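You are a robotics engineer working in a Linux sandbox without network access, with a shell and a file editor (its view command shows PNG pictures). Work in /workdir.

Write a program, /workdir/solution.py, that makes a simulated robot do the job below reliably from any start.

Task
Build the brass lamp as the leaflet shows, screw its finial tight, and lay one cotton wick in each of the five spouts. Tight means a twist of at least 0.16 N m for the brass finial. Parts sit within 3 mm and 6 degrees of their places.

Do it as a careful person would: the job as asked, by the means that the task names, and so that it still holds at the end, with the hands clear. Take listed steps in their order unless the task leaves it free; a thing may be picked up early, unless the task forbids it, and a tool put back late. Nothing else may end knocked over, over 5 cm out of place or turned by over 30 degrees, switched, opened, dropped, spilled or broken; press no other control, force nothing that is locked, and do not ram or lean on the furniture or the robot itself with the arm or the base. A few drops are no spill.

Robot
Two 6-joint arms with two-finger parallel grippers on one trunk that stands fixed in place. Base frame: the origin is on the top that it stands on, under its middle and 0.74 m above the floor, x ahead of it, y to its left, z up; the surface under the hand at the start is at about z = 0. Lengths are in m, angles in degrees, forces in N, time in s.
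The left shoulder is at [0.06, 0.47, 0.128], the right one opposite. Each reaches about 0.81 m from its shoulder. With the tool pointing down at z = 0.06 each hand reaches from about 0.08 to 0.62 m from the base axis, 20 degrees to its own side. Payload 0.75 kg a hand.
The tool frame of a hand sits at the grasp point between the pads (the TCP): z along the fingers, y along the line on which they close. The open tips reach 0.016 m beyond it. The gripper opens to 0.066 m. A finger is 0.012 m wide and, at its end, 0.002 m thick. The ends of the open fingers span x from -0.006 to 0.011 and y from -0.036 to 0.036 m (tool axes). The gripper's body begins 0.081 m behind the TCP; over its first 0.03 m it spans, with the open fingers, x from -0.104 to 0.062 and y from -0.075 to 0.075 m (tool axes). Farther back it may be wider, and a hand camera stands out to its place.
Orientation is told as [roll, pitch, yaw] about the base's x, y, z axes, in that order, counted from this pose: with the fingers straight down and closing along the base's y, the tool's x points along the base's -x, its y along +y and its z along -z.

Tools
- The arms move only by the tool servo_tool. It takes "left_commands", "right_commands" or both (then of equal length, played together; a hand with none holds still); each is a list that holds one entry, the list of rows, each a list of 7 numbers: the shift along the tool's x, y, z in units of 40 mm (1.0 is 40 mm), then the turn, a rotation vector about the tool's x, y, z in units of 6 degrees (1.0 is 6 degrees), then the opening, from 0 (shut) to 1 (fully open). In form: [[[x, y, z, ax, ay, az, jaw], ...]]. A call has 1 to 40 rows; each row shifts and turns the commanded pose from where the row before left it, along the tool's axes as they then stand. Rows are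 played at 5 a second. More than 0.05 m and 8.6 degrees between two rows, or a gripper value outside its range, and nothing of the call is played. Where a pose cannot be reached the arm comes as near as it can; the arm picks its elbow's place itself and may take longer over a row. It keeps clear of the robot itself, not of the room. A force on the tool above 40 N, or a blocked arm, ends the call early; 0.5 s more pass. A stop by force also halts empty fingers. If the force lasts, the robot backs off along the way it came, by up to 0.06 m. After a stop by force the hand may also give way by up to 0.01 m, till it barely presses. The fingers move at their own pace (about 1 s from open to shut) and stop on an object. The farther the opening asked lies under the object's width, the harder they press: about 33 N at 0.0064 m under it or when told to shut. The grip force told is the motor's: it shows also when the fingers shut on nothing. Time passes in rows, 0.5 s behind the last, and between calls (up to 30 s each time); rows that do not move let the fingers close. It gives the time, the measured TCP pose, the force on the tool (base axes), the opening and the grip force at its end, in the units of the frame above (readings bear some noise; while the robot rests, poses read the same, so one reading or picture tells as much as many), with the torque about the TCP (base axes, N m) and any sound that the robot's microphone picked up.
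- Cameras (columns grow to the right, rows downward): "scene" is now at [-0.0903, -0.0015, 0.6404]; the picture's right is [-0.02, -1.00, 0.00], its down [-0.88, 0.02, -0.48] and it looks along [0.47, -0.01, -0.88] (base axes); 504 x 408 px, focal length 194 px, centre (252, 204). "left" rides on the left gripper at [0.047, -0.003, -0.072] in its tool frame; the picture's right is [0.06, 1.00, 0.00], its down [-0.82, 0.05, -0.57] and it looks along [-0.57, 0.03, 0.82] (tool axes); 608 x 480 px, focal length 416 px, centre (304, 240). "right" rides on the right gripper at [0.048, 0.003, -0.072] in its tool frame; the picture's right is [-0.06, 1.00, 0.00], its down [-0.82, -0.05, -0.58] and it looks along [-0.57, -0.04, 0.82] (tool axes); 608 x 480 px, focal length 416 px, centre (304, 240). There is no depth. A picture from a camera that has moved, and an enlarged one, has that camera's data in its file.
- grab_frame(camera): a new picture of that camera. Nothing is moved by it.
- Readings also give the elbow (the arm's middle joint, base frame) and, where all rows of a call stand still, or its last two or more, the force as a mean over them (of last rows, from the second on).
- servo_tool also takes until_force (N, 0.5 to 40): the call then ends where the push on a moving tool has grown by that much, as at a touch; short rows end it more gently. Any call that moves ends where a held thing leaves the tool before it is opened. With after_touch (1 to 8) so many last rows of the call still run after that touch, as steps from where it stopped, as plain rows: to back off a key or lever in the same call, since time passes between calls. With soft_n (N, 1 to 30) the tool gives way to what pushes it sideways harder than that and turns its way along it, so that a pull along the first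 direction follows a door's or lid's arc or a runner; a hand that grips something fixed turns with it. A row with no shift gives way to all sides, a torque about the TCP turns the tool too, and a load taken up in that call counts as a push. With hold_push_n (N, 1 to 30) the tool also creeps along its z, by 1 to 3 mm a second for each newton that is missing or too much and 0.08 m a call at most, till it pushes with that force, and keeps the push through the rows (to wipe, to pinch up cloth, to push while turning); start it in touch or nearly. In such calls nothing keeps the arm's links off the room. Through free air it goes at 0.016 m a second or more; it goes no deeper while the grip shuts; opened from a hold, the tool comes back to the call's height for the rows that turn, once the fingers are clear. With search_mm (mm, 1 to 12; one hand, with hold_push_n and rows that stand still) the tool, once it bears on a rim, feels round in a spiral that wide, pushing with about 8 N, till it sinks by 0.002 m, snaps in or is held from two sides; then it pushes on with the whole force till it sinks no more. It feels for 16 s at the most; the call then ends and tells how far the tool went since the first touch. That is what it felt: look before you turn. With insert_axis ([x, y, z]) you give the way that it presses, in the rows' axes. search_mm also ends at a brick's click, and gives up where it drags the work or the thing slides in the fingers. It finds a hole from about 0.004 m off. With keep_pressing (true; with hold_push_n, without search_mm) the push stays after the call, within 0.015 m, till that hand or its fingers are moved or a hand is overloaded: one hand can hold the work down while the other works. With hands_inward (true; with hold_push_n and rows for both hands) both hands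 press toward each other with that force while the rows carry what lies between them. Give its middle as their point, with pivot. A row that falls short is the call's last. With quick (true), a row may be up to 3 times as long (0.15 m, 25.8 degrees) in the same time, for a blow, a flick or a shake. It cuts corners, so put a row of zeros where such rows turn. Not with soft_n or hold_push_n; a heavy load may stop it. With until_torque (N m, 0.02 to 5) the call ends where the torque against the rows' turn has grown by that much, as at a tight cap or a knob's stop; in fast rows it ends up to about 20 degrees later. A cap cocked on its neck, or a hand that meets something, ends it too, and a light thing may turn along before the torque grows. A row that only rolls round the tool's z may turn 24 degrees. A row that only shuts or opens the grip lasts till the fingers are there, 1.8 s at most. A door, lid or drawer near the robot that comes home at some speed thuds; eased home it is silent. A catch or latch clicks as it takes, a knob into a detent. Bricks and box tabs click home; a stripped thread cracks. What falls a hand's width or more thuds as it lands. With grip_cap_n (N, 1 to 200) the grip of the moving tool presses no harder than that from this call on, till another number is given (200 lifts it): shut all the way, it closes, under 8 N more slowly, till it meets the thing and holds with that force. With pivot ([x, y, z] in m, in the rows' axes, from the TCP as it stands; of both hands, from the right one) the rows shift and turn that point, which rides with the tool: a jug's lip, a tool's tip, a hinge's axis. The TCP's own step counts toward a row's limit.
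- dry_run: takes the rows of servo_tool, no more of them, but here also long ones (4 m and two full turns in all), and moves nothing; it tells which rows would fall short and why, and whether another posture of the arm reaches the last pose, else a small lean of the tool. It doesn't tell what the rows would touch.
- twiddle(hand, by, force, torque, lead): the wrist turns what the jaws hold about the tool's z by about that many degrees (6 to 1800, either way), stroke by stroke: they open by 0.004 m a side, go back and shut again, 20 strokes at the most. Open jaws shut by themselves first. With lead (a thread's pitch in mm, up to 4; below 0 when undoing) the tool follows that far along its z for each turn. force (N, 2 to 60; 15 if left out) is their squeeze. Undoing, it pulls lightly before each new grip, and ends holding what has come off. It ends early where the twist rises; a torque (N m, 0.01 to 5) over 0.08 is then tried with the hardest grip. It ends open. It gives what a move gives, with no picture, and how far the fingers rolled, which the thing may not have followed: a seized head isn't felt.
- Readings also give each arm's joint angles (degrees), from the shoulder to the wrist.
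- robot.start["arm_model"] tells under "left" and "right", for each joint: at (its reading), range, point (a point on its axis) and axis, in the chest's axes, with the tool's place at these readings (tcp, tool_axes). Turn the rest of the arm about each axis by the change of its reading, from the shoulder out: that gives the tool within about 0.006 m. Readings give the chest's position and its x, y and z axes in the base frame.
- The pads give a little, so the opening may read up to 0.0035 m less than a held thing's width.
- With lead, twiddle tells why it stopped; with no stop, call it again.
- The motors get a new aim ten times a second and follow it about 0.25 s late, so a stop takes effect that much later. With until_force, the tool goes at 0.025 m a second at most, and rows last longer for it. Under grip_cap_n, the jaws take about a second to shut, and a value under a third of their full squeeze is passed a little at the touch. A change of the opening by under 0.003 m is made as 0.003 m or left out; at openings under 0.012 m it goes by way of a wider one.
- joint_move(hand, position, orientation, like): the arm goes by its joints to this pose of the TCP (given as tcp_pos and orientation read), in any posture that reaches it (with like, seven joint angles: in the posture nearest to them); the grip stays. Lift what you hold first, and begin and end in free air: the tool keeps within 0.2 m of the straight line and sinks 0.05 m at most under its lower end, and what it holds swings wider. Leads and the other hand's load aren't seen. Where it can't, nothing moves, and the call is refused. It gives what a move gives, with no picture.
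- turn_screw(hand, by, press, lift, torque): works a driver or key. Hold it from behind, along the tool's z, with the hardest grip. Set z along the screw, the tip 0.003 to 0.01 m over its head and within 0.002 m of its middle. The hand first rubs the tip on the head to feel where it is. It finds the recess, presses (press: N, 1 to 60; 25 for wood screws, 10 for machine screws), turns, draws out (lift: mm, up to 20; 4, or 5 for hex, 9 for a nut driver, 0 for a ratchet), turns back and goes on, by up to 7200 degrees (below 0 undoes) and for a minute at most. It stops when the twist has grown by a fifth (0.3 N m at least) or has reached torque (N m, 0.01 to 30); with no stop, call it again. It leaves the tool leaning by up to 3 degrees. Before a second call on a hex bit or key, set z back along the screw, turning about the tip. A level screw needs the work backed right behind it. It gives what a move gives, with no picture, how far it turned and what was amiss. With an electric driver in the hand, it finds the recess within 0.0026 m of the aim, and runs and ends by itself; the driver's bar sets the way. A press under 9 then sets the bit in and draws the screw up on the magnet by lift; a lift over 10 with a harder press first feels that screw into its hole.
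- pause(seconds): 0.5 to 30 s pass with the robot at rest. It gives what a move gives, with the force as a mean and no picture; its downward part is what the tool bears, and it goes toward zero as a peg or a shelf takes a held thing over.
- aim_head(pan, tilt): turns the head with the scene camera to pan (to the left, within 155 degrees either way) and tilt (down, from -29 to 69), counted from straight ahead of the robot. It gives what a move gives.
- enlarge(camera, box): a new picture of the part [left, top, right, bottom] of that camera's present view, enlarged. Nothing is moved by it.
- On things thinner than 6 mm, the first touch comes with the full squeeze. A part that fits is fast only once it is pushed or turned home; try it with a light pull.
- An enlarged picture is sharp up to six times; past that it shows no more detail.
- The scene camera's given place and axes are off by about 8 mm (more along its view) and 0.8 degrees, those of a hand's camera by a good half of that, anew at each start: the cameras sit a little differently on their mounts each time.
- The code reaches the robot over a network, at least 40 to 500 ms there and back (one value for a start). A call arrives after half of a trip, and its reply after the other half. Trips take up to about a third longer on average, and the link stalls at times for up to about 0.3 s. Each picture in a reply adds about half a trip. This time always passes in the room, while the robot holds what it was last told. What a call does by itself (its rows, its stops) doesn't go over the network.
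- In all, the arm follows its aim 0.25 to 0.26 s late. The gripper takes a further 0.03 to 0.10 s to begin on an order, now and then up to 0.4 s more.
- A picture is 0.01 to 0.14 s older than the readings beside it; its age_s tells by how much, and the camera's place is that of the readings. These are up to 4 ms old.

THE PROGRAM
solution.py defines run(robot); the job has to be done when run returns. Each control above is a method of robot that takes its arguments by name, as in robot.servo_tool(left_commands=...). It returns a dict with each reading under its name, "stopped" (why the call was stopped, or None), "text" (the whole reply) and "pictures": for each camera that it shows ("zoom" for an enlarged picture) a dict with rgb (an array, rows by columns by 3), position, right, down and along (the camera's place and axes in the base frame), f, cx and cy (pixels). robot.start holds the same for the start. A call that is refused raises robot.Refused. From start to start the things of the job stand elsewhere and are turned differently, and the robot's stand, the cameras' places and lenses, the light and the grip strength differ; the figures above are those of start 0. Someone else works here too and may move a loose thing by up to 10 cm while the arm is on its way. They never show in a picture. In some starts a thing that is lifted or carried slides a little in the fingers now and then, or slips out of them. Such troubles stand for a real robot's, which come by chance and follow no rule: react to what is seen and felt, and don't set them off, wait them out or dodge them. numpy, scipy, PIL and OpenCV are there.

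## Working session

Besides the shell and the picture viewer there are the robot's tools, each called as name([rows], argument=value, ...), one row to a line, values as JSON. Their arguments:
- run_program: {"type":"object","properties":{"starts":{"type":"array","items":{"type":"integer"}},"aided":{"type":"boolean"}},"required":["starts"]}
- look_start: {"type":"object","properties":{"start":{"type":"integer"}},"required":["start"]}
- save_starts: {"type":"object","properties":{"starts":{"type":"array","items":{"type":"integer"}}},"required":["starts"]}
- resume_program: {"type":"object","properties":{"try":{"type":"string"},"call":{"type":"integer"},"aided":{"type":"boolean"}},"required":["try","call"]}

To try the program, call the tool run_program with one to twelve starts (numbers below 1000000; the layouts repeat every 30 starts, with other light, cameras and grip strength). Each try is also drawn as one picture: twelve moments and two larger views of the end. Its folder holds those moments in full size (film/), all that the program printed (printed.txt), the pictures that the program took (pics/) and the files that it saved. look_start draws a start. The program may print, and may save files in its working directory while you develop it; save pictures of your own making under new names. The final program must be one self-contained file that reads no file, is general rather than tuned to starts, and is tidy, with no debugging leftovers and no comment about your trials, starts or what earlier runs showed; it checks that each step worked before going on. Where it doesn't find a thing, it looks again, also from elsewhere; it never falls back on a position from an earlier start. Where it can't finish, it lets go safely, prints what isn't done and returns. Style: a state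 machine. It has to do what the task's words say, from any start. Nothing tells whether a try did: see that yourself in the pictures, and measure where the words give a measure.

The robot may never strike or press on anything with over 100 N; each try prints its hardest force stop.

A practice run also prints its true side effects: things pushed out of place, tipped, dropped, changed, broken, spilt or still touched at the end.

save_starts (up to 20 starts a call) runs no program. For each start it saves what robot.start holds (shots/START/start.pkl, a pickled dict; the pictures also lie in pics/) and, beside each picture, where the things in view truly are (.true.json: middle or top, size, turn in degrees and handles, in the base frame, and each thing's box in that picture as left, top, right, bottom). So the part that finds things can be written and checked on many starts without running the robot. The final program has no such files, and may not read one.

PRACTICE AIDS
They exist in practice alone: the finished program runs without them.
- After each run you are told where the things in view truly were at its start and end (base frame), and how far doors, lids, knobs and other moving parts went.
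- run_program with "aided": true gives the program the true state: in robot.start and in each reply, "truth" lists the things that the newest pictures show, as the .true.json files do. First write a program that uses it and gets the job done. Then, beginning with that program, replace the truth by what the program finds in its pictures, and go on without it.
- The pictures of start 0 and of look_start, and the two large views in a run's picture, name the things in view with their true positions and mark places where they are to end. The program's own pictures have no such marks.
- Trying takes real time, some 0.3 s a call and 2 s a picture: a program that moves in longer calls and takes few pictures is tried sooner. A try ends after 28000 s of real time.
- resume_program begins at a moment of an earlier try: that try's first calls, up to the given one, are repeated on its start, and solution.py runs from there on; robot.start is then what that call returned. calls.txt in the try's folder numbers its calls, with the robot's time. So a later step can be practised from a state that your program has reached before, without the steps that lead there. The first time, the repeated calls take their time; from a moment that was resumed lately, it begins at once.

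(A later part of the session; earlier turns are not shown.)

```bash
cd /workdir; cat src/f_find.py; cat dev/mock.py
```

```text
# ---------------------------------------------------------------------------- finding things

def fit_part(shape, picture, pose, prior, search, screen=None, edge=brass_edge):
    """Fits a part within a search distance; screen holds balls that may hide some of it."""
    def outline(picture, pose):
        for points, normals, judge in shape.outline(picture, pose, edge):
            seen = slice(None) if screen is None else ~hidden_by(screen, picture.pose.p, points)
            yield points[seen], normals[seen], judge

    scale = picture.scale(pose.p)
    widest, finest = max(search * scale, 4), max(0.5 * MM * scale, 3)
    reaches = np.geomspace(widest, finest, 2 + int(math.log2(1 + widest / finest)))
    return fit_outline(outline, [picture], pose, prior, [*reaches, finest])


def bore_shows(shape, picture, pose):
    """How plainly a dark bore shows where the pose has one (0 to 1)."""
    for points, _, judge in shape.face_edges(pose.inverse().at(picture.pose.p)):
        if judge is hole_edge:
            rim = pose.apply(points)
            inner, outer = (picture.sample(picture.project(rim.mean(0) + size * (rim - rim.mean(0))))
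                            for size in (0.5, 1.6))
            return hole_edge(inner, outer).mean()
    return 0.0


def fit_resting(shape, picture, pose, world, search):
    """The best fit of a part that lies on the board, on the table or across an edge."""
    way = unit(pose.at(shape.middle) - picture.pose.p)
    starts, edge = [(pose, 0.3 * DEG)], world.nearest_edge(shape, world.rested(shape, pose, way))
    if edge is not None:
        middle = Pose(pose.at(shape.middle), np.eye(3))
        starts += [(middle @ Pose(np.zeros(3), turn(edge, lean * DEG)) @ middle.inverse() @ pose, 6 * DEG)
                   for lean in (0, -20, 20)]
    fits = []
    for pose, lean in starts:
        prior = spread(np.array([search, search, 0.7 * MM]), np.array([lean, lean, 15 * DEG]))
        for width in (search, search / 3):
            fit = fit_part(shape, picture, world.rested(shape, pose, way), prior, width)
            pose = fit.pose
        fits.append(Part(shape, pose, fit.support + 0.15 * bore_shows(shape, picture, pose)
                         - 0.07 * (lean > 1 * DEG)))
        if fits[0].score > 0.95:
            break
    return max(fits, key=lambda part: part.score)


def brass_blobs(picture, world, known):
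    """The brass areas of the work area, less the known parts: (corner, mask, spot) of each."""
    mask = is_brass(picture.rgb) > 0.5
    for part in known:
        mask &= part.shape.paint(picture, part.pose, np.zeros(mask.shape, np.uint8)) == 0
    mask[rows, columns] = world.in_work_area(picture.on_level(np.column_stack([columns, rows]), 0.02))
    labels, _ = ndimage.label(ndimage.binary_opening(ndimage.binary_fill_holes(mask), iterations=2))
    for label, box in enumerate(ndimage.find_objects(labels), 1):
        corner, blob = np.array([box[1].start, box[0].start]), labels[box] == label
        yield corner, blob, picture.on_level(corner + np.argwhere(blob).mean(0)[::-1], 0.025)


def match_silhouettes(picture, corner, blob, spot, shapes):
    """The shapes and resting poses whose silhouettes best match a brass area."""
    scale = picture.scale(spot)
    zoom, border, area = min(1.0, 700 / scale), int(0.012 * scale), blob.sum() / scale ** 2
    padded = cv2.resize(np.pad(blob, border).astype(np.float32), None, fx=zoom, fy=zoom,
                        interpolation=cv2.INTER_AREA)
    matches = []
    for shape in shapes:
        half = int(1.35 * math.hypot(shape.radius, shape.height / 2) * scale * zoom) + 4
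        for axes in shape.resting_axes() if area > shape.radius * shape.height else ():
            pose = Pose(spot - axes @ shape.middle, axes)
            inside = shape.paint(picture, pose, np.zeros((2 * half + 1,) * 2, np.uint8), zoom,
                                 picture.project(spot) - half / zoom)
            around = cv2.dilate(inside, np.ones((5, 5), np.uint8)) - inside
            kernel = inside / inside.sum() - 0.6 * around / max(around.sum(), 1)
            response = cv2.filter2D(padded, -1, kernel, borderType=cv2.BORDER_CONSTANT)
            _, score, _, place = cv2.minMaxLoc(response)
            middle = picture.on_level((np.array(place) + 0.5) / zoom - 0.5 + corner - border, 0.025)
            matches.append(Part(shape, pose.shifted(middle - spot), score + 0.04 * (axes[2, 2] > 0.99)))
    kept = []
    for match in sorted(matches, key=lambda match: -match.score):
        if match.score > max(0.55, kept[0].score - 0.15 if kept else 0) and len(kept) < 6 and all(
                other.shape is not match.shape or angle_between(match.pose.axis, other.pose.axis) > 0.7
                for other in kept):
            kept.append(match)
    return kept


def recognise(pictures, shapes, world, known=()):
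    """Finds at most one part of each shape among the brass things in these pictures."""
    found = []
    for least in (0.8, 0.68, 0.58):
        missing = [shape for shape in shapes if all(part.shape is not shape for part in found)]
        candidates, spots = [], []
        for picture in pictures if missing else ():
            for corner, blob, spot in brass_blobs(picture, world, [*known, *found]):
                whole = corner.min() > 1 and np.all(corner + blob.shape[::-1] < picture.size - 1)
                if any(norm(spot - other) < 0.01 for other in spots) or (least > 0.7 and not whole):
                    continue
                spots += [spot] * bool(whole)
                for match in match_silhouettes(picture, corner, blob, spot, missing):
                    part = fit_resting(match.shape, picture, match.pose, world, 4 * MM)
                    part.score = 0.6 * part.score + 0.4 * match.score
                    candidates.append((part, picture))
        for part, picture in sorted(candidates, key=lambda entry: -entry[0].score):
            taken, own = np.zeros((2, *picture.rgb.shape[:2]), np.uint8)
            for other in found:
                other.shape.paint(picture, other.pose, taken)
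            part.shape.paint(picture, part.pose, own)
            if (part.score > least and (own & taken).sum() < 0.4 * own.sum()
                    and all(other.shape is not part.shape for other in found)):
                found.append(part)
    return found


def is_cotton(rgb):
    return (rgb[..., 1] > 70) & (redness(rgb) < 0.2) & (yellowness(rgb) < 0.3)


def find_wicks(picture, world):
    """The wicks that lie on the board."""
    mask = is_cotton(picture.rgb) & ~ndimage.binary_dilation(
        ndimage.binary_opening(is_brass(picture.rgb) > 0.5, iterations=2), iterations=2)
    local = world.on_board(picture.on_level(np.column_stack([columns, rows]), BOARD_TOP))
    mask[rows, columns] = np.all(np.abs(local[:, :2]) < BOARD_HALF - 2 * MM, 1)
    labels, _ = ndimage.label(ndimage.binary_closing(mask, iterations=2))
    for label, box in enumerate(ndimage.find_objects(labels), 1):
        rows, columns = np.nonzero(labels[box] == label)
        if len(rows) < 40:
            continue
        pixels = np.column_stack([columns + box[1].start, rows + box[0].start])
        on_rails = (world.rails is None
                    or world.rails_distance(picture.on_level(pixels.mean(0), RAIL_TOP)) < RAIL_OFFSET)
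        height = (RAIL_TOP if on_rails else BOARD_TOP) + WICK.radius
        points = picture.on_level(pixels, height)
        centre = points.mean(0)
        along = np.linalg.eigh(np.cov(points.T))[1][:, 2]
        ends = np.percentile((points - centre) @ along, [0.5, 99.5])
        width = np.std((points - centre) @ np.cross(UP, along))
        if (abs(np.ptp(ends) - WICK.height) < 0.009 and 1.1 * MM < width < 3 * MM
                and norm(flat(centre - world.foot.pose.p)) > FOOT.radius):
            yield Part(WICK, Pose.along(centre + (ends.mean() - WICK.height / 2) * along, along))


def wicks_in_dish(picture, dish):
    """The poses, in the dish's axes, of the wicks that a picture from above shows in it."""
    seat, cell = WICK_SEATS[0], 0.5 * MM
    slope = seat.axis[2] / seat.axis[0]

    def raised(points):
        """At the height of a seated wick's axis."""
        heights = seat.p[2] + slope * np.maximum(norm(flat(points)) - seat.p[0], 0)
        return flat(points) + heights[..., None] * UP

    line = np.arange(-75 * MM, 75 * MM, cell)
    grid = raised(np.stack(np.meshgrid(line, line, [0.0]), -1)[:, :, 0])
    turned = grid[:, :, None, None] @ Dish.SPOUT_AXES
    in_spout = (np.abs(turned[..., 0, 1]) < 5.5 * MM) & (turned[..., 0, 0] > 0) & (turned[..., 0, 0] < 73 * MM)
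    mask = is_cotton(picture.sample(picture.project(dish.apply(grid))))
    mask &= (norm(flat(grid)) < 55 * MM) | in_spout.any(-1)
    finial = FINIAL.paint(picture, dish.shifted((SEATS[FINIAL] - SEATS[DISH]) * UP),
                          np.zeros(picture.rgb.shape[:2], np.uint8))
    hidden = cv2.remap(finial, *np.float32(np.moveaxis(picture.project(dish.apply(grid)), -1, 0)),
                       cv2.INTER_NEAREST) > 0
    mask = ndimage.binary_opening(ndimage.binary_closing(mask & ~hidden, iterations=2), iterations=2)
    labels, count = ndimage.label(mask)
    keep(kind="wickmask", mask=np.packbits(mask), hidden=np.packbits(hidden))  # dev
    for label in range(1, count + 1):
        points = grid[labels == label]
        if len(points) * cell ** 2 < 110 * MM ** 2:
            continue
        centre = points.mean(0)
        along = np.linalg.eigh(np.cov(points.T))[1][:, 2]
        along = along * np.sign(along @ flat(centre))
        inner, outer = np.percentile((points - centre) @ along, [0.3, 99.7])
        cut = ndimage.binary_dilation(hidden, iterations=3)[labels == label].sum() > 3
        log("  blob", centre / MM, "ends %.1f %.1f" % (inner / MM, outer / MM), "width %.1f" % (np.std((points - centre) @ np.cross(UP, along)) / MM), cut)  # dev
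        if np.std((points - centre) @ np.cross(UP, along)) < 3 * MM and outer - inner < WICK.height + 8 * MM:
            yield Pose.along(centre + (outer - WICK.height if cut else inner) * along, along)


def rod_offset(picture, foot, heights, search, screen):
    """How far aside the rod stands in a picture: direction, distance and edge strength."""
    aside = unit(np.cross(foot + heights[0] * UP - picture.pose.p, UP))
    step = 0.1 * MM
    offsets = np.arange(-round(search / step) - 40, round(search / step) + 41) * step
    points = foot + np.arange(*heights, 0.25 * MM)[:, None, None] * UP + offsets[:, None] * aside
    points = points[picture.shows(points).all(1)
                    & ~hidden_by(screen, picture.pose.p, points[:, len(offsets) // 2])]
    if len(points) < 16:
        return aside, 0.0, 0.0
    strip = ndimage.uniform_filter1d(np.log(picture.sample(picture.project(points)) + 12), 8, axis=0)
    edges = np.sqrt(np.minimum(norm(strip[:, 4:] - strip[:, :-4]), 0.3)).mean(0) ** 2
    half = round((THREAD_RADIUS if heights[0] > ROD_TOP - 1.5 * THREAD_LENGTH else ROD_RADIUS) / step)
    pairs = ndimage.gaussian_filter1d(np.sqrt(edges[2 * half:] * edges[:-2 * half]), 1.5)
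    best = np.argmax(pairs)
    return aside, offsets[best + half + 2], pairs[best]


"""Offline stand-in for the robot: exact kinematics, crude pictures, simple gripping. mock.py [fault=..] N ..."""
exec(open('/workdir/dev/t14.py').read().split("if __name__")[0])
BOX=lambda lo,hi: np.array([[x,y,z] for x in(lo[0],hi[0]) for y in(lo[1],hi[1]) for z in(lo[2],hi[2])])
class Mock:
    class Refused(Exception): pass
    def __init__(s,n,faults=()):
        s.start=start(n).start; s.W=true_world(n); s.time=0; s.faults=faults; s.rng=np.random.default_rng(n); s.tight=False
        s.arms={h:Arm(s,h) for h in('left','right')}; s.lens={c:Picture(d) for c,d in s.start['pictures'].items()}
        for a in s.arms.values(): a.cmd=a.linkage.forward(a.command); a.w=0.066; a.part=None; a.rel=None
        s.depth=None; s.picks=0; s.moment=0; s.sounds=[]
        for sh in SEATS:
            if not any(p.shape is sh for p in s.W.loose):
                spots,_=free_spots(s.W,Part(sh,ORIGIN),None); s.W.loose.append(Part(sh,Pose.upright(spots[-1]))); print('  (mock put',sh.name,')')
    def parts(s): return s.W.loose+s.W.built+[a.part for a in s.arms.values() if a.part]
    def reply(s,stopped=None):
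        r=dict(stopped=stopped,text='',time=s.time,pictures={})
        for h,a in s.arms.items():
            T=a.linkage.forward(a.q); R=T.R@FINGERS_DOWN
            r[h+'_tcp_pos']=T.p.round(4).tolist(); r[h+'_orientation']=np.degrees([math.atan2(R[2,1],R[2,2]),-math.asin(R[2,0]),math.atan2(R[1,0],R[0,0])]).round(1).tolist()
            r[h+'_width']=a.w; r[h+'_grip_force']=25. if a.part else 0.; r[h+'_contact_force']=[0,0,0]; r[h+'_moment']=[0,0,s.moment if a.part else 0]
        return r
    def go(s,a):
        c=a.linkage.inverse(a.cmd.shifted(getattr(a,'noise',0))); assert np.isfinite(c).all(),'out of reach'
        lo,hi=a.band(c); a.q=np.clip(a.q,c+lo,c+hi); W=s.W
        if not a.part: return
        T=a.linkage.forward(a.q); p=a.part; new=T@a.rel; sh=p.shape; off=norm(flat(new.p-W.rod(0))); floor=None; stop=None
        if sh is FINIAL and (s.depth is not None or off<1.5*MM and new.p[2]<THREAD_START):
            d=rotation_vector(new.R@p.pose.R.T)[2]; s.depth=(s.depth or 0)-d/2/math.pi*PITCH; s.moment=0.05
            if s.depth>THREAD_START-SEATS[FINIAL]: s.depth=THREAD_START-SEATS[FINIAL]; s.tight=True; s.moment=0.2
            floor=THREAD_START-max(s.depth,0)
            if s.depth<=0.03*MM and new.p[2]>THREAD_START or s.depth<0: s.depth=None; floor=max(THREAD_START,new.p[2])
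            a.q=a.linkage.inverse(T.shifted((floor-new.p[2])*UP))
        elif sh is not WICK and 1.2*MM<off<sh.profile[0,0] and p.pose.p[2]>ROD_TOP-1*MM>new.p[2]-1*MM:
            a.q=a.linkage.inverse(T.shifted((ROD_TOP-new.p[2])*UP))
        p.pose=a.linkage.forward(a.q)@a.rel
        return stop
    def release(s,a):
        p,W=a.part,s.W; a.part=None; off=norm(flat(p.pose.p-W.rod(0))); up=lambda z:Pose(W.rod(z),swing(p.pose.axis,UP*np.sign(p.pose.axis[2]))@p.pose.R)
        if p.shape is FINIAL and s.depth is not None: p.pose=up(THREAD_START-s.depth); W.built.append(p)
        elif p.shape is WICK and W.placed(DISH) and norm(flat(p.middle-W.rod(0)))<0.07:
            p.pose=p.pose.shifted(-2*MM*UP-(4*MM*p.pose.axis if 'slide' in s.faults and s.rng.random()<.4 else 0)); W.built.append(p); seats=W.placed(DISH).pose@WICK_SEATS; k=np.argmin(norm(seats.at(WICK.middle)-p.middle)); print('  (mock wick miss',(p.middle-seats[k].at(WICK.middle))/MM,')')
        elif p.shape is not WICK and abs(p.pose.axis[2])>0.9 and norm(flat(p.middle-W.rod(0)))<3*MM and p.middle[2]-p.shape.height/2<ROD_TOP:
            p.pose=Pose(W.rod(SEATS[p.shape]),p.pose.R if p.pose.axis[2]>0 else p.pose.R@turn(X,math.pi)); p.pose=up(SEATS[p.shape]); W.built.append(p)
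        else:
            if norm(flat(p.middle-W.rod(0)))<0.09: p.pose=p.pose.shifted(flat(free_spots(W,p,None)[0][0]-p.middle))
            tilt=angle_between(p.pose.axis,UP); rests=np.concatenate([p.shape.rests,math.pi-p.shape.rests]) if p.shape.reversible else p.shape.rests
            t=rests[np.argmin(abs(rests-tilt))]; ax=math.cos(t)*UP+math.sin(t)*unit(flat(p.pose.axis)+1e-9); R=swing(p.pose.axis,ax)@p.pose.R
            p.pose=W.rested(p.shape,Pose(p.middle-R@p.shape.middle,R)); W.loose.append(p)
    def jaw(s,a,w):
        if a.part:
            if w>a.w: s.release(a); a.w=w
            return
        T=a.linkage.forward(a.q)
        if w<a.w:
            ys=np.arange(-a.w/2,a.w/2,0.25*MM)
            for p in s.W.loose+[b for b in s.W.built if b.shape in(FINIAL,WICK)]:
                ins=np.array([p.shape.distance(p.pose.inverse().apply(T.apply(np.array([3.1*MM,0,z*MM])+np.outer(ys,Y))))<=0 for z in(15,13,11,9,7)]).any(0)
                if ins.sum()>3 and np.ptp(ys[ins])>w:
                    a.w=np.ptp(ys[ins])-0.3*MM; a.part=p; (s.W.loose if p in s.W.loose else s.W.built).remove(p)
                    p.pose=p.pose.shifted(-(ys[ins].max()+ys[ins].min())/2*flat(T.R[:,1])); a.rel=T.inverse()@p.pose; s.picks+=1; s.rows=0; return
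        a.w=w
    def servo_tool(s,left_commands=None,right_commands=None,quick=False,**o):
        a=s.arms['left' if left_commands else 'right']; rows=np.array((left_commands or right_commands)[0]); s.time+=0.7
        noise=s.rng.normal(size=3)*0.6*MM
        assert 1<=len(rows)<=40 and np.isfinite(rows).all()
        for r in rows:
            assert norm(r[:3])*0.04<0.05*(3 if quick else 1) and norm(r[3:6])*6<8.6*(3 if quick else 1) and 0<=r[6]<=1
            a.cmd=a.cmd@Pose(r[:3]*0.04,rotation(r[3:6]*6*DEG)); a.noise=noise; stop=s.go(a); s.jaw(a,r[6]*0.066); s.time+=0.2
            if a.part:
                s.rows+=1
                if ('drop%d'%s.picks) in s.faults and s.rows==14: s.release(a); a.w=0; print('  (mock drop)'); return s.reply('the held thing left the tool')
            T=a.linkage.forward(a.q); gap=s.W.gaps(moved_balls(T,hand_balls(a.w))).min(-1)
            if gap.min()<-2.5*MM: print('  (mock touch',a.name,gap/MM,')')
            if stop and 'until_torque' in o: a.cmd=T; return s.reply(stop)
        return s.reply()
    def joint_move(s,hand,position,orientation,like):
        a=s.arms[hand]; r,p,y=np.radians(orientation); a.cmd=Pose(np.array(position),turn(UP,y)@turn(Y,p)@turn(X,r)@FINGERS_DOWN); s.go(a); s.time+=1.5; return s.reply()
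    def pause(s,seconds): s.time+=seconds; return s.reply()
    def aim_head(s,pan,tilt): return s.reply()
    def grab_frame(s,camera): return s.enlarge(camera,None)
    def enlarge(s,camera,box):
        L=s.lens[camera]; a=s.arms.get(camera); pose=a.linkage.forward(a.q)@a.calibration.told_mount if a else L.told
        b=box or [0,0,*L.size]; k=L.size[0]/(b[2]-b[0]); size=(L.size[0],int(round((b[3]-b[1])*k))); c=(L.centre+0.5-b[:2])*k
        d=dict(rgb=np.zeros((size[1]*2,size[0]*2,3),np.uint8),position=pose.p,right=pose.R[:,0],down=pose.R[:,1],along=pose.R[:,2],f=L.f*k*2,cx=c[0]*2,cy=c[1]*2)
        pic=Picture(d); im=np.zeros_like(d['rgb']); im[:]=(215,205,175); W=s.W
        def fill(pts,col):
            if pic.local(pts)[:,2].min()>0.004: cv2.fillConvexPoly(im,cv2.convexHull(np.int32(np.clip(pic.project(pts),-2e4,2e4)*8)),col,shift=3)
        for x in np.arange(-0.14,0.139,0.04):
            for y in np.arange(-0.29,0.289,0.058): fill(W.board.apply(BOX((max(x-1e-3,-.1392),max(y-1e-3,-.2892),0.001),(min(x+.04,.1392),min(y+.058,.2892),0.011))),(125,62,50))
        for x in(-1,1): fill(W.board.apply(W.rails+x*RAIL_OFFSET*X+BOX((-.003,-.09,.012),(.003,.09,.02))),(70,40,30))
        items=[]; T=W.foot.pose
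        for p in [W.foot]+s.parts():
            for i,l in enumerate(p.shape.lumps()):
                g=(1-0.12*(i%2))*{SLEEVE:.62,FINIAL:.7}.get(p.shape,1); pts=p.pose.apply(l); items.append((pts,(235,232,220) if p.shape is WICK else (200*g,160*g,60*g)))
            if p.shape is not WICK and p is not W.foot:
                for z,r,sg in((0,p.shape.holes[0],-1),(p.shape.floor,p.shape.holes[1],1)):
                    if r and sg*(p.pose.inverse().at(pose.p)[2]-z)>0: items.append((p.pose.apply(r*heading(np.arange(16)*math.pi/8)+z*UP),(40,30,12),-0.02 if p not in W.built else 0))
        top=max([0.044]+[p.pose.p[2]+p.shape.floor for p in W.built if p.shape is not WICK])
        for z in np.arange(top,ROD_TOP-1e-4,0.002):
            if not any(p.shape is not WICK and p.shape.distance(p.pose.inverse().at(W.rod(z+0.001)))<=0 for p in s.parts()):
                r=THREAD_RADIUS if z>ROD_TOP-THREAD_LENGTH else ROD_RADIUS; ring=r*heading(np.arange(16)*math.pi/8)
                items.append((np.vstack([ring+W.rod(z),ring+W.rod(min(z+.002,ROD_TOP))]),(130,100,35),-0.03))
        for b in s.arms.values():
            for side in(-1,1):
                f=np.vstack([FINGER,FINGER[[0,4]]*[1,0,1]+[0,.012,0]]); items.append((b.linkage.forward(b.q).apply((f+[0,b.w/2,0])*[1,side,1]),(25,25,28),-0.008))
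        for it in sorted(items,key=lambda it:-norm(it[0].mean(0)-pose.p)-(it[2] if len(it)>2 else 0)): fill(it[0],it[1])
        d.update(rgb=cv2.resize(im,size,interpolation=cv2.INTER_AREA),f=L.f*k,cx=c[0],cy=c[1]); s.last=d['rgb']; s.time+=0.2
        if os.environ.get('PICS'): cv2.imwrite('/tmp/mock/%03d.png'%CLOCK[0].calls,d['rgb'][...,::-1])
        return dict(stopped=None,text='',pictures={'zoom' if box else camera:d})
if __name__=='__main__':
    os.makedirs('/tmp/mock',exist_ok=True); os.chdir('/tmp/mock')
    for extra in [a for a in sys.argv[1:] if a.endswith('.py')]: exec(open('/workdir/'+extra).read())
    for n in [int(a) for a in sys.argv[1:] if a.isdigit()]:
        m=Mock(n,sys.argv[1:]); t0=time.time(); KEPT.clear(); SNAPS.clear(); run(m)
        print('RESULT',n,'built',len(m.W.built),'tight',m.tight,'loose',[p.shape.name for p in m.W.loose],'time %.0f cpu %.0f calls %d'%(m.time,time.time()-t0,CLOCK[0].calls),flush=True)
```

```bash
cd /workdir; grep -n "mock wick\|settle\|closed\|dish \|STATE lay\|plan wick\|blob\|wick off" /tmp/mk_0.txt | sed -n '/plan wick/,$p' | head -90
```

```text
327:[373   639] plan wick lay_wick right 1.14 tilt 90.00 goal [  0.77  19.99 205.2 ] [  80.    9.  117.    0.   54. -100.] [ 70.  26.  54.   3.  90. -18.]
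331:[377   650]      settle [-0.24 -0.61 -0.14]
332:[378   651] closed 5.95 6.40 25.00
333:[379   652] STATE lay_wick
334:[381   659] dish 0.93 41 [-0.66 -0.19 -1.98] [-0.36 -0.11 -0.06] [-0.5   1.16  0.  ]
335:[382   662]      settle [-0.24  0.48  0.65]
336:[383   663]      settle [-0.51 -0.54  0.75]
337:  (mock wick miss [-0.38  0.   -0.73] )
339:[386   666] plan wick lay_wick right 1.42 tilt 90.00 goal [ 19.24   5.44 205.2 ] [  79.    4.  125.    0.   52. -101.] [69. 26. 55. -8. 93. 52.]
343:[390   676]      settle [-0.02 -0.16  0.25]
344:[391   677] closed 5.95 6.40 25.00
345:[392   679] STATE lay_wick
346:[394   686] dish 0.92 39 [ 0.24 -0.08 -0.48] [-0.13  0.05 -0.04] [-1.03  1.11 -1.81]
347:[395   688]      settle [-0.13  0.49  1.33]
348:[396   690]      settle [-0.03 -0.74  0.33]
349:  (mock wick miss [ 4.26  0.5  -1.73] )
351:[399   692] plan wick lay_wick right 1.07 tilt 85.00 goal [-18.77   6.91 205.2 ] [ 80.  -2. 132.  -6.  49.  84.] [71. 25. 56.  5. 99. 92.]
355:[403   701]      settle [0.28 0.4  0.13]
356:[404   701] closed 5.95 6.40 25.00
357:[405   703] STATE lay_wick
358:[407   707] dish 0.48 67 [ 0.17 -0.48  0.09] [-0.04  0.03 -0.05] [-0.81  1.06 -2.25]
359:[408   710]      settle [0.77 0.   1.33]
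360:[409   711]      settle [-0.43 -0.15  1.43]
361:[410   712]      settle [ 0.16 -0.58 -0.27]
362:  (mock wick miss [-4.57  1.66 -1.15] )
364:[413   715] plan wick lay_wick right 1.14 tilt 95.00 goal [ 39.61 -59.18 214.23] [  74.   -7.  138.    6.   51. -110.] [ 68.  22.  60.  -4. 100. -57.]
367:[417   726]      settle [-0.55 -0.07 -0.22]
368:[418   727] closed 5.95 6.40 25.00
369:[419   729] STATE lay_wick
370:[421   732] dish 0.52 65 [-0.43  0.29  0.08] [-0.06  0.01  0.04] [-0.81  1.06 -2.25]
371:[422   735]      settle [-0.2  -0.68  1.4 ]
372:[423   736]      settle [0.42 0.84 0.99]
373:[424   738]      settle [-0.5  -0.91  0.3 ]
374:[425   739]      settle [ 0.19  0.75 -0.6 ]
375:  (mock wick miss [ 0.96  0.28 -0.71] )
377:[428   742] plan wick lay_wick right 1.80 tilt 95.00 goal [-44.04 -55.96 214.23] [  74.   -7.  138.    3.   59. -107.] [ 70.  21.  62.   2. 101.  18.]
380:[432   749]      settle [ 0.41 -0.27  0.37]
381:[433   750] closed 5.70 6.40 25.00
382:[434   752] STATE lay_wick
383:[436   758] dish 0.50 69 [0.12 0.24 0.1 ] [-0.03 -0.03  0.14] [-0.81  1.06 -2.25]
384:[437   760]      settle [-0.79 -0.6   0.29]
385:[438   762]      settle [ 0.03 -0.5  -0.42]
386:  (mock wick miss [ 2.03  2.3  -2.73] )
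389:[443   770] dish 0.96 110 [-0.63 -0.28 -0.33] [-0.1   0.14  0.03] [-0.81  1.06 -2.25]
390:[446   781] dish 0.88 114 [-0.33  0.7  -1.33] [-0.04 -0.07  0.13] [ 0.4  -1.07  0.  ]
391:[446   781]   blob [ 20.21 -63.54  23.44] ends -8.1 6.5 width 2.4 False
392:[446   781]   wick off [-0.02  1.23 39.22] 5.26
399:[450   785] plan wick lay_wick right 2.57 tilt 95.00 goal [ 19.24   5.44 205.2 ] [63. 22. 62. -3. 79. 42.] [ 71.  23.  60. -12.  88.  54.]
401:[452   789] dish 0.79 21 [-0.17  0.01  0.37] [-0.02 -0.14 -0.01] [-0.81  1.06 -2.25]
402:[454   793]      settle [-0.16 -0.19  0.86]
403:[455   794] closed 0.00 6.40 0.00
413:[465   801] dish from the head [0.34 0.32 0.33 0.41 0.44 0.43 0.77 0.77 0.41 0.4  0.35 0.35] [ 1.52  0.03 -2.73] [-0.01  0.39  0.  ]
416:[467   809] dish 0.97 111 [-0.45 -0.28 -0.71] [-0.07  0.12  0.03] [-0.99  1.05 -1.8 ]
417:[470   819] dish 0.89 110 [-0.39  0.73 -1.44] [0.01 0.   0.13] [ 0.4  -1.07  0.  ]
418:[470   819]   blob [ 20.17 -63.62  23.45] ends -8.2 6.5 width 2.4 False
419:[470   819]   wick off [-0.02  1.58 39.19] 6.62
426:[474   823] plan wick lay_wick right 2.58 tilt 95.00 goal [ 19.24   5.44 205.2 ] [63. 22. 62. -2. 79. 40.] [ 71.  23.  60. -12.  88.  54.]
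428:[476   827] dish 0.88 18 [-0.11 -0.22  0.3 ] [-0.02 -0.12  0.09] [-0.99  1.05 -1.8 ]
429:[478   831]      settle [-1.08  0.07 -0.  ]
430:[479   832] closed 0.00 6.40 0.00
440:[489   839] dish from the head [0.34 0.32 0.33 0.41 0.44 0.43 0.77 0.77 0.41 0.4  0.35 0.35] [ 1.52  0.03 -2.73] [-0.    0.39  0.  ]
443:[491   847] dish 0.96 111 [-0.27 -0.23 -1.11] [-0.08  0.09  0.02] [-1.16  0.99 -1.44]
444:[494   858] dish 0.88 114 [-0.33  0.71 -1.39] [-0.02 -0.05  0.12] [ 0.4  -1.07  0.  ]
445:[494   858]   blob [ 20.22 -63.51  23.43] ends -8.1 6.6 width 2.4 False
446:[494   858]   wick off [-0.02  1.3  39.22] 5.45
453:[498   862] plan wick lay_wick right 2.57 tilt 95.00 goal [ 19.24   5.45 205.2 ] [63. 22. 62. -2. 79. 42.] [ 71.  23.  60. -12.  88.  54.]
455:[500   866] dish 0.88 18 [-0.14 -0.13  0.23] [-0.03 -0.11 -0.03] [-1.16  0.99 -1.44]
456:[502   870]      settle [ 0.67 -0.25 -0.11]
457:[503   871] closed 0.00 6.40 0.00
467:[513   878] dish from the head [0.34 0.32 0.33 0.41 0.44 0.43 0.77 0.77 0.41 0.4  0.35 0.35] [ 1.52  0.04 -2.74] [0.01 0.38 0.01]
470:[515   886] dish 0.97 110 [-0.13 -0.08 -1.36] [-0.05  0.11  0.01] [-1.31  0.87 -1.13]
471:[518   896] dish 0.89 114 [-0.39  0.73 -1.4 ] [-0.03  0.01  0.11] [ 0.4  -1.07  0.  ]
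472:[518   896]   blob [ 20.16 -63.6   23.45] ends -8.1 6.5 width 2.4 False
473:[518   896]   wick off [-0.02  1.54 39.2 ] 6.48
480:[522   900] plan wick lay_wick right 2.58 tilt 95.00 goal [ 19.24   5.45 205.2 ] [63. 22. 62. -2. 79. 40.] [ 71.  23.  60. -12.  88.  54.]
482:[524   904] dish 0.78 17 [-0.02 -0.09  0.25] [-0.01 -0.09 -0.03] [-1.31  0.87 -1.13]
483:[526   908]      settle [-0.4   0.12 -0.  ]
484:[527   909] closed 0.00 6.40 0.00
494:[537   916] dish from the head [0.34 0.32 0.33 0.41 0.44 0.43 0.77 0.77 0.41 0.4  0.35 0.35] [ 1.51  0.03 -2.73] [-0.    0.39 -0.01]
497:[539   924] dish 0.97 110 [-0.07 -0.01 -1.71] [-0.09  0.13  0.01] [-1.35  0.76 -0.84]
498:[542   935] dish 0.90 110 [-0.32  0.7  -1.39] [-0.02 -0.08  0.13] [ 0.4  -1.07  0.  ]
499:[542   935]   blob [ 20.23 -63.52  23.44] ends -8.1 6.5 width 2.4 False
500:[542   935]   wick off [-0.02  1.26 39.22] 5.29
```

```bash
cd /workdir; cat src/g_plan.py; cat dev/hooks.py
```

```text
# ---------------------------------------------------------------------------- planning

def picking_play(part):
    """How much wider than the part the fingers open to take it."""
    return part.shape.play if part.in_dish else 16 * MM


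def posture_cost(arm, q):
    """Low for postures in which the arm moves freely and precisely, infinite if forbidden."""
    _, _, elbow, forearm, wrist, hand = np.moveaxis(np.abs(q) / DEG, -1, 0)
    cost = (2 * ramp(wrist, 35, 11) + ramp(wrist, 112, 124) + 3 * ramp(elbow, 40, 20)
            + 2 * ramp(elbow, 140, 156) + (forearm / 90) ** 2 + ramp(hand, 130, 171))
    for shunned in arm.shunned:
        cost = cost + 4 * ramp(norm(q - shunned), 45 * DEG, 15 * DEG)
    return np.where(arm.linkage.allows(q, 4 * DEG), cost, np.inf)


def rate(world, arm, stages, width=FULL_OPENING, skip=(), others=None, room=1 * MM):
    """The cost of passing the tool through the stages, each a list of candidate poses.

    It is infinite where a pose is out of reach or leaves less than room to something.
    """
    q = np.stack([arm.joints(stage) for stage in stages], 1)
    cost = posture_cost(arm, q).max(1)
    cost[np.abs(np.diff(q, axis=1)).max((1, 2), initial=0) > 70 * DEG] = np.inf
    for stage in range(len(stages)):
        left = np.nonzero(np.isfinite(cost))[0]
        for some in np.array_split(left, 1 + len(left) // 300) if len(left) else ():
            balls = arm_balls(arm, q[some, stage], width)
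            ground, furniture, parts = world.gaps(balls, skip).min(-1)
            gap = np.minimum.reduce([furniture, parts, own_gap(arm, q[some, stage]) + room + 0.008])
            if others is not None:
                gap = np.minimum(gap, ball_gaps(balls, others).min(-1) - 0.012)
            clear = (gap > room) & (ground > room / 2)
            cost[some] += np.where(clear, 3 * ramp(gap, room + 0.012, room) / len(stages), np.inf)
    return cost


def backed_off(tool, distance=0.05):
    """The pose from which the tool approaches a grasp, and to which it withdraws."""
    return tool.shifted(distance * (0.15 * UP - tool.axis))


@dataclass
class Transfer:
    """How an arm takes a part (grip: the tool in the part's axes) and where it lets it go."""
    cost: float
    arm: Arm
    part: Part
    grip: Pose
    width: float
    goal: Pose


def plan_transfer(world, arms, part, grasps, goals, goal_costs, hover):
    """The cheapest way to bring a part to one of the goals, coming down from the height hover."""
    shape, best = part.shape, None
    grasps = [(grip, width) for grip, width in grasps
              if np.min(shape.distance(grip.apply(hand_balls(width + 3 * MM)[:, :3]))
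                        - hand_balls(width)[:, 3]) > -0.5 * MM]
    grips, width = Pose.stack([grip for grip, _ in grasps]), max(width for _, width in grasps)
    turns = Pose.upright(np.zeros(3), shape.spins())
    if shape.reversible:
        over = Pose(shape.height * UP, turn(X, math.pi)) @ turns
        turns = Pose(np.vstack([turns.p, over.p]), np.vstack([turns.R, over.R]))

    def askew(tools):
        """A cost for fingers that don't close level with each other."""
        return (np.maximum(np.abs(tools.R[:, 2, 1]) - abs(grips.R[0, 2, 1]), 0) / 0.25) ** 2

    picks = (part.pose @ turns @ grips[:, None]).flattened()
    for arm in arms:
        stages = [picks, backed_off(picks, 0.025), backed_off(picks), picks.shifted(0.04 * UP)]
        crossing = 3 * ramp(-arm.side * part.middle[1], -0.05, 0.2)
        pick_costs = askew(picks) + crossing + rate(world, arm, stages, width + picking_play(part), [part])
        pick_costs = pick_costs.reshape(len(grasps), -1)
        for index in np.argsort(pick_costs.min(1)):
            cost, taken = pick_costs[index].min(), turns[np.argmin(pick_costs[index])]
            if cost >= (best.cost if best else np.inf):
                break
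            grip, places = taken @ grips[index], goals @ grips[index]
            above = places.shifted(np.outer(hover - goals.p[:, 2], UP))
            stages = [places, backed_off(places, shape.withdrawal), Pose((places.p + above.p) / 2, places.R),
                      above]
            costs = (cost + goal_costs + askew(places) + rate(world, arm, stages, width + shape.play, [part])
                     + 0.25 * np.nan_to_num(norm(arm.joints(places) - arm.joints(part.pose @ grip))))
            if costs.min() < (best.cost if best else np.inf):
                best = Transfer(costs.min(), arm, part, grip, width, goals[np.argmin(costs)] @ taken.inverse())
    return best


def plan_threading(world, arms, part):
    """To the rod; where the hand can't follow all the way, the part slides the rest."""
    slides = np.array([1, 10, 20, 30, 40, 55])[:, None] * MM
    spins = np.arange(0, 360, 10) * DEG
    goals = Pose.upright(world.rod(SEATS[part.shape] + slides[..., None]), spins).flattened()
    return plan_transfer(world, arms, part, part.shape.grasps(range(-30, 61, 5)), goals,
                         (goals.p[:, 2] - SEATS[part.shape]) / 0.012, ROD_TOP + 0.02)


def plan_wick(world, arms, wick, seat):
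    """To its seat in the dish, rolled about its length if that helps the arm."""
    goals = (seat @ Pose.upright(np.zeros(3), np.arange(0, 360, 10) * DEG)).shifted(2 * MM * UP)
    return plan_transfer(world, arms, wick, WICK.grasps([*range(-135, -44, 5), *range(45, 136, 5)]), goals,
                         0.0, seat.p[2] + 0.04)


@dataclass
class Stroke:
    """How an arm turns the finial: with the tool at this tilt, half either way from a heading."""
    arm: Arm
    tilt: int
    yaw: float
    half: float

    @property
    def step(self):
        """The turn per row that keeps the wrist at an easy pace."""
        return min(22 * DEG, 0.065 / max(math.sin(self.tilt * DEG), 0.01))

    @property
    def pace(self):
        return self.half / (20 + 4 * self.half / self.step)

    def tool(self, point):
        """The tool's pose in the middle of a stroke, with the finial's foot at that point."""
        return Pose.upright(point, self.yaw) @ next(FINIAL.grasps([self.tilt]))[0]


def plan_strokes(world, arms, skip):
    """The longest sweep about the rod for each arm and each tilt, the quickest first."""
    yaws, strokes = np.arange(0, 360, 5) * DEG, []
    for arm in arms:
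        for tilt in range(0, 41, 5):
            stages = [Stroke(arm, tilt, yaws, 0).tool(world.rod(z)) for z in (ROD_TOP + 5 * MM, SEATS[FINIAL])]
            q = arm.joints(stages[0])
            free = np.isfinite(rate(world, arm, stages, 2 * FINIAL.radius + FINIAL.play, skip))
            free &= (q[:, 2] > 27 * DEG) & (q[:, 4] > 20 * DEG)
            onward = free & np.roll(free, -1) & (np.abs(np.roll(q, -1, 0) - q).max(1) < 15 * DEG)
            runs = [np.argmin(np.roll(onward, -first)) for first in range(len(yaws))]
            half = min(max(runs) * 2.5 * DEG, 150 * DEG)
            if half > 15 * DEG:
                strokes.append(Stroke(arm, tilt, yaws[np.argmax(runs)] + max(runs) * 2.5 * DEG, half))
    return sorted(strokes, key=lambda stroke: -stroke.pace)


def plan_screwing(world, stroke, part):
    """To the rod's tip, held as the stroke needs it."""
    goals = Pose.upright(world.rod(ROD_TOP), np.array([stroke.yaw]))
    return plan_transfer(world, [stroke.arm], part, [next(FINIAL.grasps([stroke.tilt]))], goals, 0.0,
                         ROD_TOP + 0.02)


def free_spots(world, part, taker, count=10):
    """Roomy places on the board, near the lamp or near the arm that is to take the part next."""
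    grid = np.stack(np.meshgrid(np.arange(-0.1, 0.091, 0.03), np.arange(-0.24, 0.241, 0.03), BOARD_TOP), -1)
    spots = world.board.apply(grid.reshape(-1, 3))
    size = max(part.shape.radius, part.shape.height / 2) + 0.01
    gap = np.minimum(world.parts_distance(spots + 0.015 * UP, [part]), world.rails_distance(spots)) - size
    cost = 2 * ramp(gap, 0.045, 0) + norm(flat(spots - world.foot.pose.p)) / 0.15
    if taker:
        cost += 8 * ramp(norm(flat(spots - taker.linkage.shoulder)), 0.35, 0.65)
    order = [index for index in np.argsort(cost) if gap[index] > 0]
    chosen = []
    for index in order:
        if len(chosen) < count and all(norm(spots[index] - spots[other]) > 0.05 for other in chosen):
            chosen.append(index)
    return spots[chosen], cost[chosen]


def plan_standing(world, arms, part, taker=None):
    """To a free place on the board, upright."""
    spots, costs = free_spots(world, part, taker)
    goals = Pose.upright(spots[:, None], np.arange(0, 360, 20) * DEG).flattened()
    return plan_transfer(world, arms, part, part.shape.grasps(range(-60, 71, 5)), goals,
                         np.repeat(costs, 18), 0.06)


def plan_laying(world, arms, part, taker=None):
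    """To a free place, on its side with its top toward a shoulder, where it is easily stood up."""
    shape, goals, goal_costs = part.shape, [], []
    tilt = shape.rests[np.argmin(np.abs(shape.rests - math.pi / 2))]
    for spot, cost in zip(*free_spots(world, part, taker)):
        toward = min((arm.linkage.shoulder - spot for arm in arms), key=norm)
        for yaw in math.atan2(toward[1], toward[0]) + np.array([-30, 30]) * DEG:
            for spin in (0, math.pi):
                axes = turn(UP, yaw) @ turn(Y, tilt) @ turn(UP, spin)
                goals.append(world.rested(shape, Pose(spot + 0.03 * UP - axes @ shape.middle, axes)))
                goal_costs.append(cost)
    return plan_transfer(world, arms, part, shape.grasps(range(-170, 181, 10)), Pose.stack(goals),
                         np.array(goal_costs), 0.07)


def viewpoints(arm, targets, yaws, tilts, distances, dip=0.0):
    """Tool poses whose camera has a target at dip beyond its middle, away from the fingers."""
    mount = arm.calibration.mount
    offsets = mount.p + np.outer(distances, turn(Y, dip) @ mount.axis)
    axes = tool_axes(np.radians(yaws)[:, None], np.radians(tilts)).reshape(-1, 1, 3, 3)
    return Pose(np.reshape(targets, (-1, 1, 1, 3)) - (axes @ offsets[..., None])[..., 0], axes).flattened()


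def plan_calibration(world, arm, random, count=7):
    """Postures that look at the board's corners and edges and differ as much as they can."""
    spots = np.array([[-1, 1, 0], [1, 1, 0], [-1, 0.4, 0], [1, 0.3, 0]]) * [*BOARD_HALF, 0] * [1, arm.side, 1]
    poses = viewpoints(arm, world.board.apply(spots), range(0, 360, 20), (-10, 10, 30, 45), (0.2, 0.3), 8 * DEG)
    cost = rate(world, arm, [poses], room=0.035) + 0.5 * random.random(len(poses.p))
    cost[poses.p[:, 2] < 0.08] = np.inf
    q = arm.joints(poses[cost < min(cost.min() + 2.5, 1e3)])
    chosen = [arm.q]
    for _ in range(count if len(q) else 0):
        apart = norm((q[:, None] - np.array(chosen)) * [1.5, 1.5, 1, 1, 1, 0.5]).min(1)
        chosen.append(q[np.argmax(apart)])
    tour, chosen = chosen[:1], chosen[1:]
    while chosen:
        tour.append(chosen.pop(np.argmin(norm(np.array(chosen) - tour[-1]))))
    return tour[1:]


def plan_view(world, arm, target, tilts, distances, dip=8 * DEG):
    """The easiest posture from which the camera sees the target, or None."""
    poses = viewpoints(arm, target, range(0, 360, 20), tilts, distances, dip)
    cost = rate(world, arm, [poses], room=0.02)
    return arm.joints(poses[np.argmin(cost)]) if np.isfinite(cost.min()) else None


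def plan_watching(world, arm, slopes, points, others, screen, wanted):
    """A posture from which the camera sees the points at the rod's tip from the side.

    slopes are the angles (degrees) at which it may look down, others balls to keep clear of
    and screen those that may hide the points. The view should show offsets along wanted.
    """
    target = world.rod(ROD_TOP + 0.01)
    poses = viewpoints(arm, target, range(0, 360, 10), 47 - np.array(slopes), (0.19, 0.23), 8 * DEG)
    poses = Pose(np.vstack([poses.p, arm.pose.p]), np.vstack([poses.R, arm.pose.R[None]]))
    cost = rate(world, arm, [poses], others=others, room=0.008)
    cameras = poses @ arm.calibration.mount
    sights = target - cameras.p
    slope = angle_between(sights[-1], UP) / DEG - 90
    stays = (angle_between(cameras.axis[-1], sights[-1]) < 12 * DEG and norm(sights[-1]) < 0.25
             and min(slopes) - 3 < slope < max(slopes) + 3)
    cost[-1] += -2 if stays else np.inf
    across = norm(np.cross(unit(flat(sights)), wanted))
    cost += norm(wanted) * (6 * ramp(across, 0.95, 0.5) + 20 * ramp(across, 0.5, 0))
    for index in np.nonzero(np.isfinite(cost))[0]:
        cost[index] += 5 * hidden_by(screen, cameras.p[index], points).mean()
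    if not np.isfinite(cost.min()):
        raise Setback(f"the {arm.name} hand finds no place to watch the rod from")
    return arm.joints(poses[np.argmin(cost)])


def waypoints_near(arm, ends, random, count=70):
    """Random postures round each end of a route and above the way between them."""
    sizes = random.choice([0.02, 0.04, 0.08], (count, 1))
    twists = sizes * (random.normal(size=(count, 6)) * [1, 1, 0.7, 3, 3, 3] + [0, 0, 1.2, 0, 0, 0])
    twists[:3] = np.outer([0.05, 0.12, 0.2], [0, 0, 1, 0, 0, 0])
    between = ends[0] + random.random((count, 6)) * (ends[1] - ends[0])
    between += random.random((count, 1)) * (np.radians([0, -25, 100, 0, 85, 0]) - between) * [0, 1, 1, 1, 1, 0]
    between[:, 0] += random.normal(size=count) * 20 * DEG
    q = np.vstack([between] + [arm.joints(arm.calibration.tool(end).nudged(twists)) for end in ends])
    return q[arm.linkage.allows(q)]


def plan_route(world, arm, goal, others, room, random):
    """Waypoints that take the arm to the goal's joint angles, or None."""
    def measure(q):
        balls = arm_balls(arm, q, max(arm.width, arm.jaw), arm.held)
        return balls[..., :3], np.vstack([world.gaps(balls), [ball_gaps(balls, others) - 0.01]])

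    def free(q):
        """Where every ball keeps the room, or gains on what little it has at the ends."""
        places, gaps = measure(q)
        needed = np.minimum(*(gap - 2 * MM + 0.25 * norm(places - place) for place, gap in zip(
            end_places, np.moveaxis(end_gaps, 1, 0)[:, :, None])))
        return (own_gap(arm, q) > own_room) & np.all(gaps > np.minimum(needed, room), (0, 2))

    def obstacle(a, b):
        """A posture between a and b that isn't free, or None."""
        path = np.linspace(a, b, 3 + int(np.abs(b - a) @ [0.5, 0.5, 0.4, 0.2, 0.2, 0.1] / 0.02))[1:-1]
        for some in (path[::5], path):
            blocked = some[~free(some)]
            if len(blocked):
                return blocked[len(blocked) // 2]
        return None

    ends = np.array([arm.q, goal])
    end_places, end_gaps = measure(ends)
    own_room = min(0, own_gap(arm, ends).min() - 3 * MM)
    if obstacle(*ends) is None:
        return ends[1:]
    nodes = waypoints_near(arm, ends, random)
    nodes = np.vstack([ends, nodes[free(nodes)]])
    weights = np.array([2, 2, 2, 1, 1, 0.5])
    starts = (nodes * weights)[:, None]
    stops = starts.swapaxes(0, 1)
    lengths = norm(stops - starts) + 0.3
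    checked = np.zeros(lengths.shape, bool)
    for _ in range(150):
        onward, route = dijkstra(lengths, indices=1, return_predecessors=True)[1], [0]
        if onward[0] < 0:
            break
        while route[-1] != 1:
            route.append(onward[route[-1]])
        for a, b in sorted(zip(route, route[1:]), key=min):
            blocked = None if checked[a, b] else obstacle(nodes[a], nodes[b])
            if blocked is not None:
                lengths[a, b] = lengths[b, a] = np.inf
                lengths += 0.3 * ~checked * ramp(rod_distance(blocked * weights, starts, stops), 0.35, 0)
                break
            checked[a, b] = checked[b, a] = True
        else:
            return nodes[route[1:]]
    return None




import pickle, time, traceback, types, zlib, base64
KEPT, CLOCK, SNAPS = [], [None], []
np.set_printoptions(precision=2, suppress=True, linewidth=220)
def log(*args):
    print("[%3d %5.0f]" % (CLOCK[0].calls, CLOCK[0].time) if CLOCK[0] else "", *[("%.2f" % a if isinstance(a, (float, np.floating)) else a) for a in args])
def _plain(v):
    if isinstance(v, Pose): return ("Pose", v.p, v.R)
    if isinstance(v, Picture): return ("Picture", v.call, v.pose.p, v.pose.R)
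    return v
def keep(**entry):
    KEPT.append({k: _plain(v) for k, v in entry.items()} | {"call": CLOCK[0].calls if CLOCK[0] else 0})
def freeze(v, memo):
    if isinstance(v, Shape): return ("@shape", v.name)
    if isinstance(v, types.MethodType): return ("@method", v.__name__)
    if type(v).__name__ in ("Recorder", "Rb"): return ("@robot",)
    if globals().get(type(v).__name__) is type(v) and hasattr(v, "__dict__"):
        if id(v) in memo: return ("@ref", id(v))
        memo[id(v)] = v
        return ("@obj", id(v), type(v).__name__, {k: freeze(x, memo) for k, x in v.__dict__.items() if k != "rgb"})
    if isinstance(v, dict): return ("@dict", [(freeze(k, memo), freeze(x, memo)) for k, x in v.items() if not (isinstance(k, str) and k in ("pictures", "truth"))])
    if isinstance(v, (list, tuple, set)): return ("@" + type(v).__name__, [freeze(x, memo) for x in v])
    return v
def thaw(v, robot, memo):
    if not isinstance(v, tuple): return v
    if v[0] == "@shape": return next(s for s in [FOOT, WICK, *SEATS] if s.name == v[1])
    if v[0] == "@method": return getattr(next(iter(memo.values())), v[1], None)
    if v[0] == "@robot": return robot
    if v[0] == "@ref": return memo[v[1]]
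    if v[0] == "@obj":
        memo[v[1]] = o = object.__new__(globals()[v[2]])
        for k, x in v[3].items(): o.__dict__[k] = thaw(x, robot, memo)
        return o
    if v[0] == "@dict": return {thaw(k, robot, memo): thaw(x, robot, memo) for k, x in v[1]}
    return dict(list=list, tuple=tuple, set=set)[v[0][1:]](thaw(x, robot, memo) for x in v[1])
def snap(job, label):
    log("STATE", label)
    if CLOCK[0]: SNAPS.append((CLOCK[0].calls, label, zlib.compress(pickle.dumps(freeze(job, {})))))
_init = Picture.__init__
def _picture(self, data):
    _init(self, data); self.call = CLOCK[0].calls if CLOCK[0] else 0
Picture.__init__ = _picture
def true_of(reply, name):
    return [(t["centre"], t["yaw"], t["tilt"], t["foot_top_z"][1]) for t in reply.get("truth") or [] if name in t["name"]]
RESUME = None
class Recorder:
    def __init__(self, robot):
        self.robot, self.start, self.Refused, self.calls, self.time, self.record = robot, robot.start, robot.Refused, 0, 0, []
        if RESUME: self.calls = RESUME[0]; self.record = [("replayed", {}, "replayed")] * RESUME[0]
    def __getattr__(self, name):
        def call(**args):
            self.calls += 1
            try: reply = getattr(self.robot, name)(**args)
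            except self.Refused as e:
                self.record.append((name, args, "refused: " + str(e))); raise
            self.time = reply.get("time", self.time)
            slim = dict(reply); slim["pictures"] = {c: {k: v for k, v in p.items() if k != "rgb"} for c, p in reply.get("pictures", {}).items()}
            self.record.append((name, args, slim))
            if "heard" in reply.get("text", "") or reply.get("stopped"): log("   TEXT", name, [l for l in reply["text"].split("\n") if "heard" in l or "stopped" in l])
            return reply
        return call
def run(robot):
    CLOCK[0] = rec = Recorder(robot)
    try:
        JOB[0] = thaw(pickle.loads(zlib.decompress(base64.b64decode(RESUME[2]))), rec, {}) if RESUME else Job(rec)
        main(JOB[0])
    except Exception:
        print(traceback.format_exc())
    finally:
        snap(JOB[0], "end")
        pickle.dump(dict(start=None if RESUME else robot.start, record=rec.record, kept=KEPT, snaps=SNAPS), open("rec.pkl", "wb"))
JOB = [None]
def main(job):
    job.run(getattr(job, RESUME[1])) if RESUME else job.run(job.orient)
```

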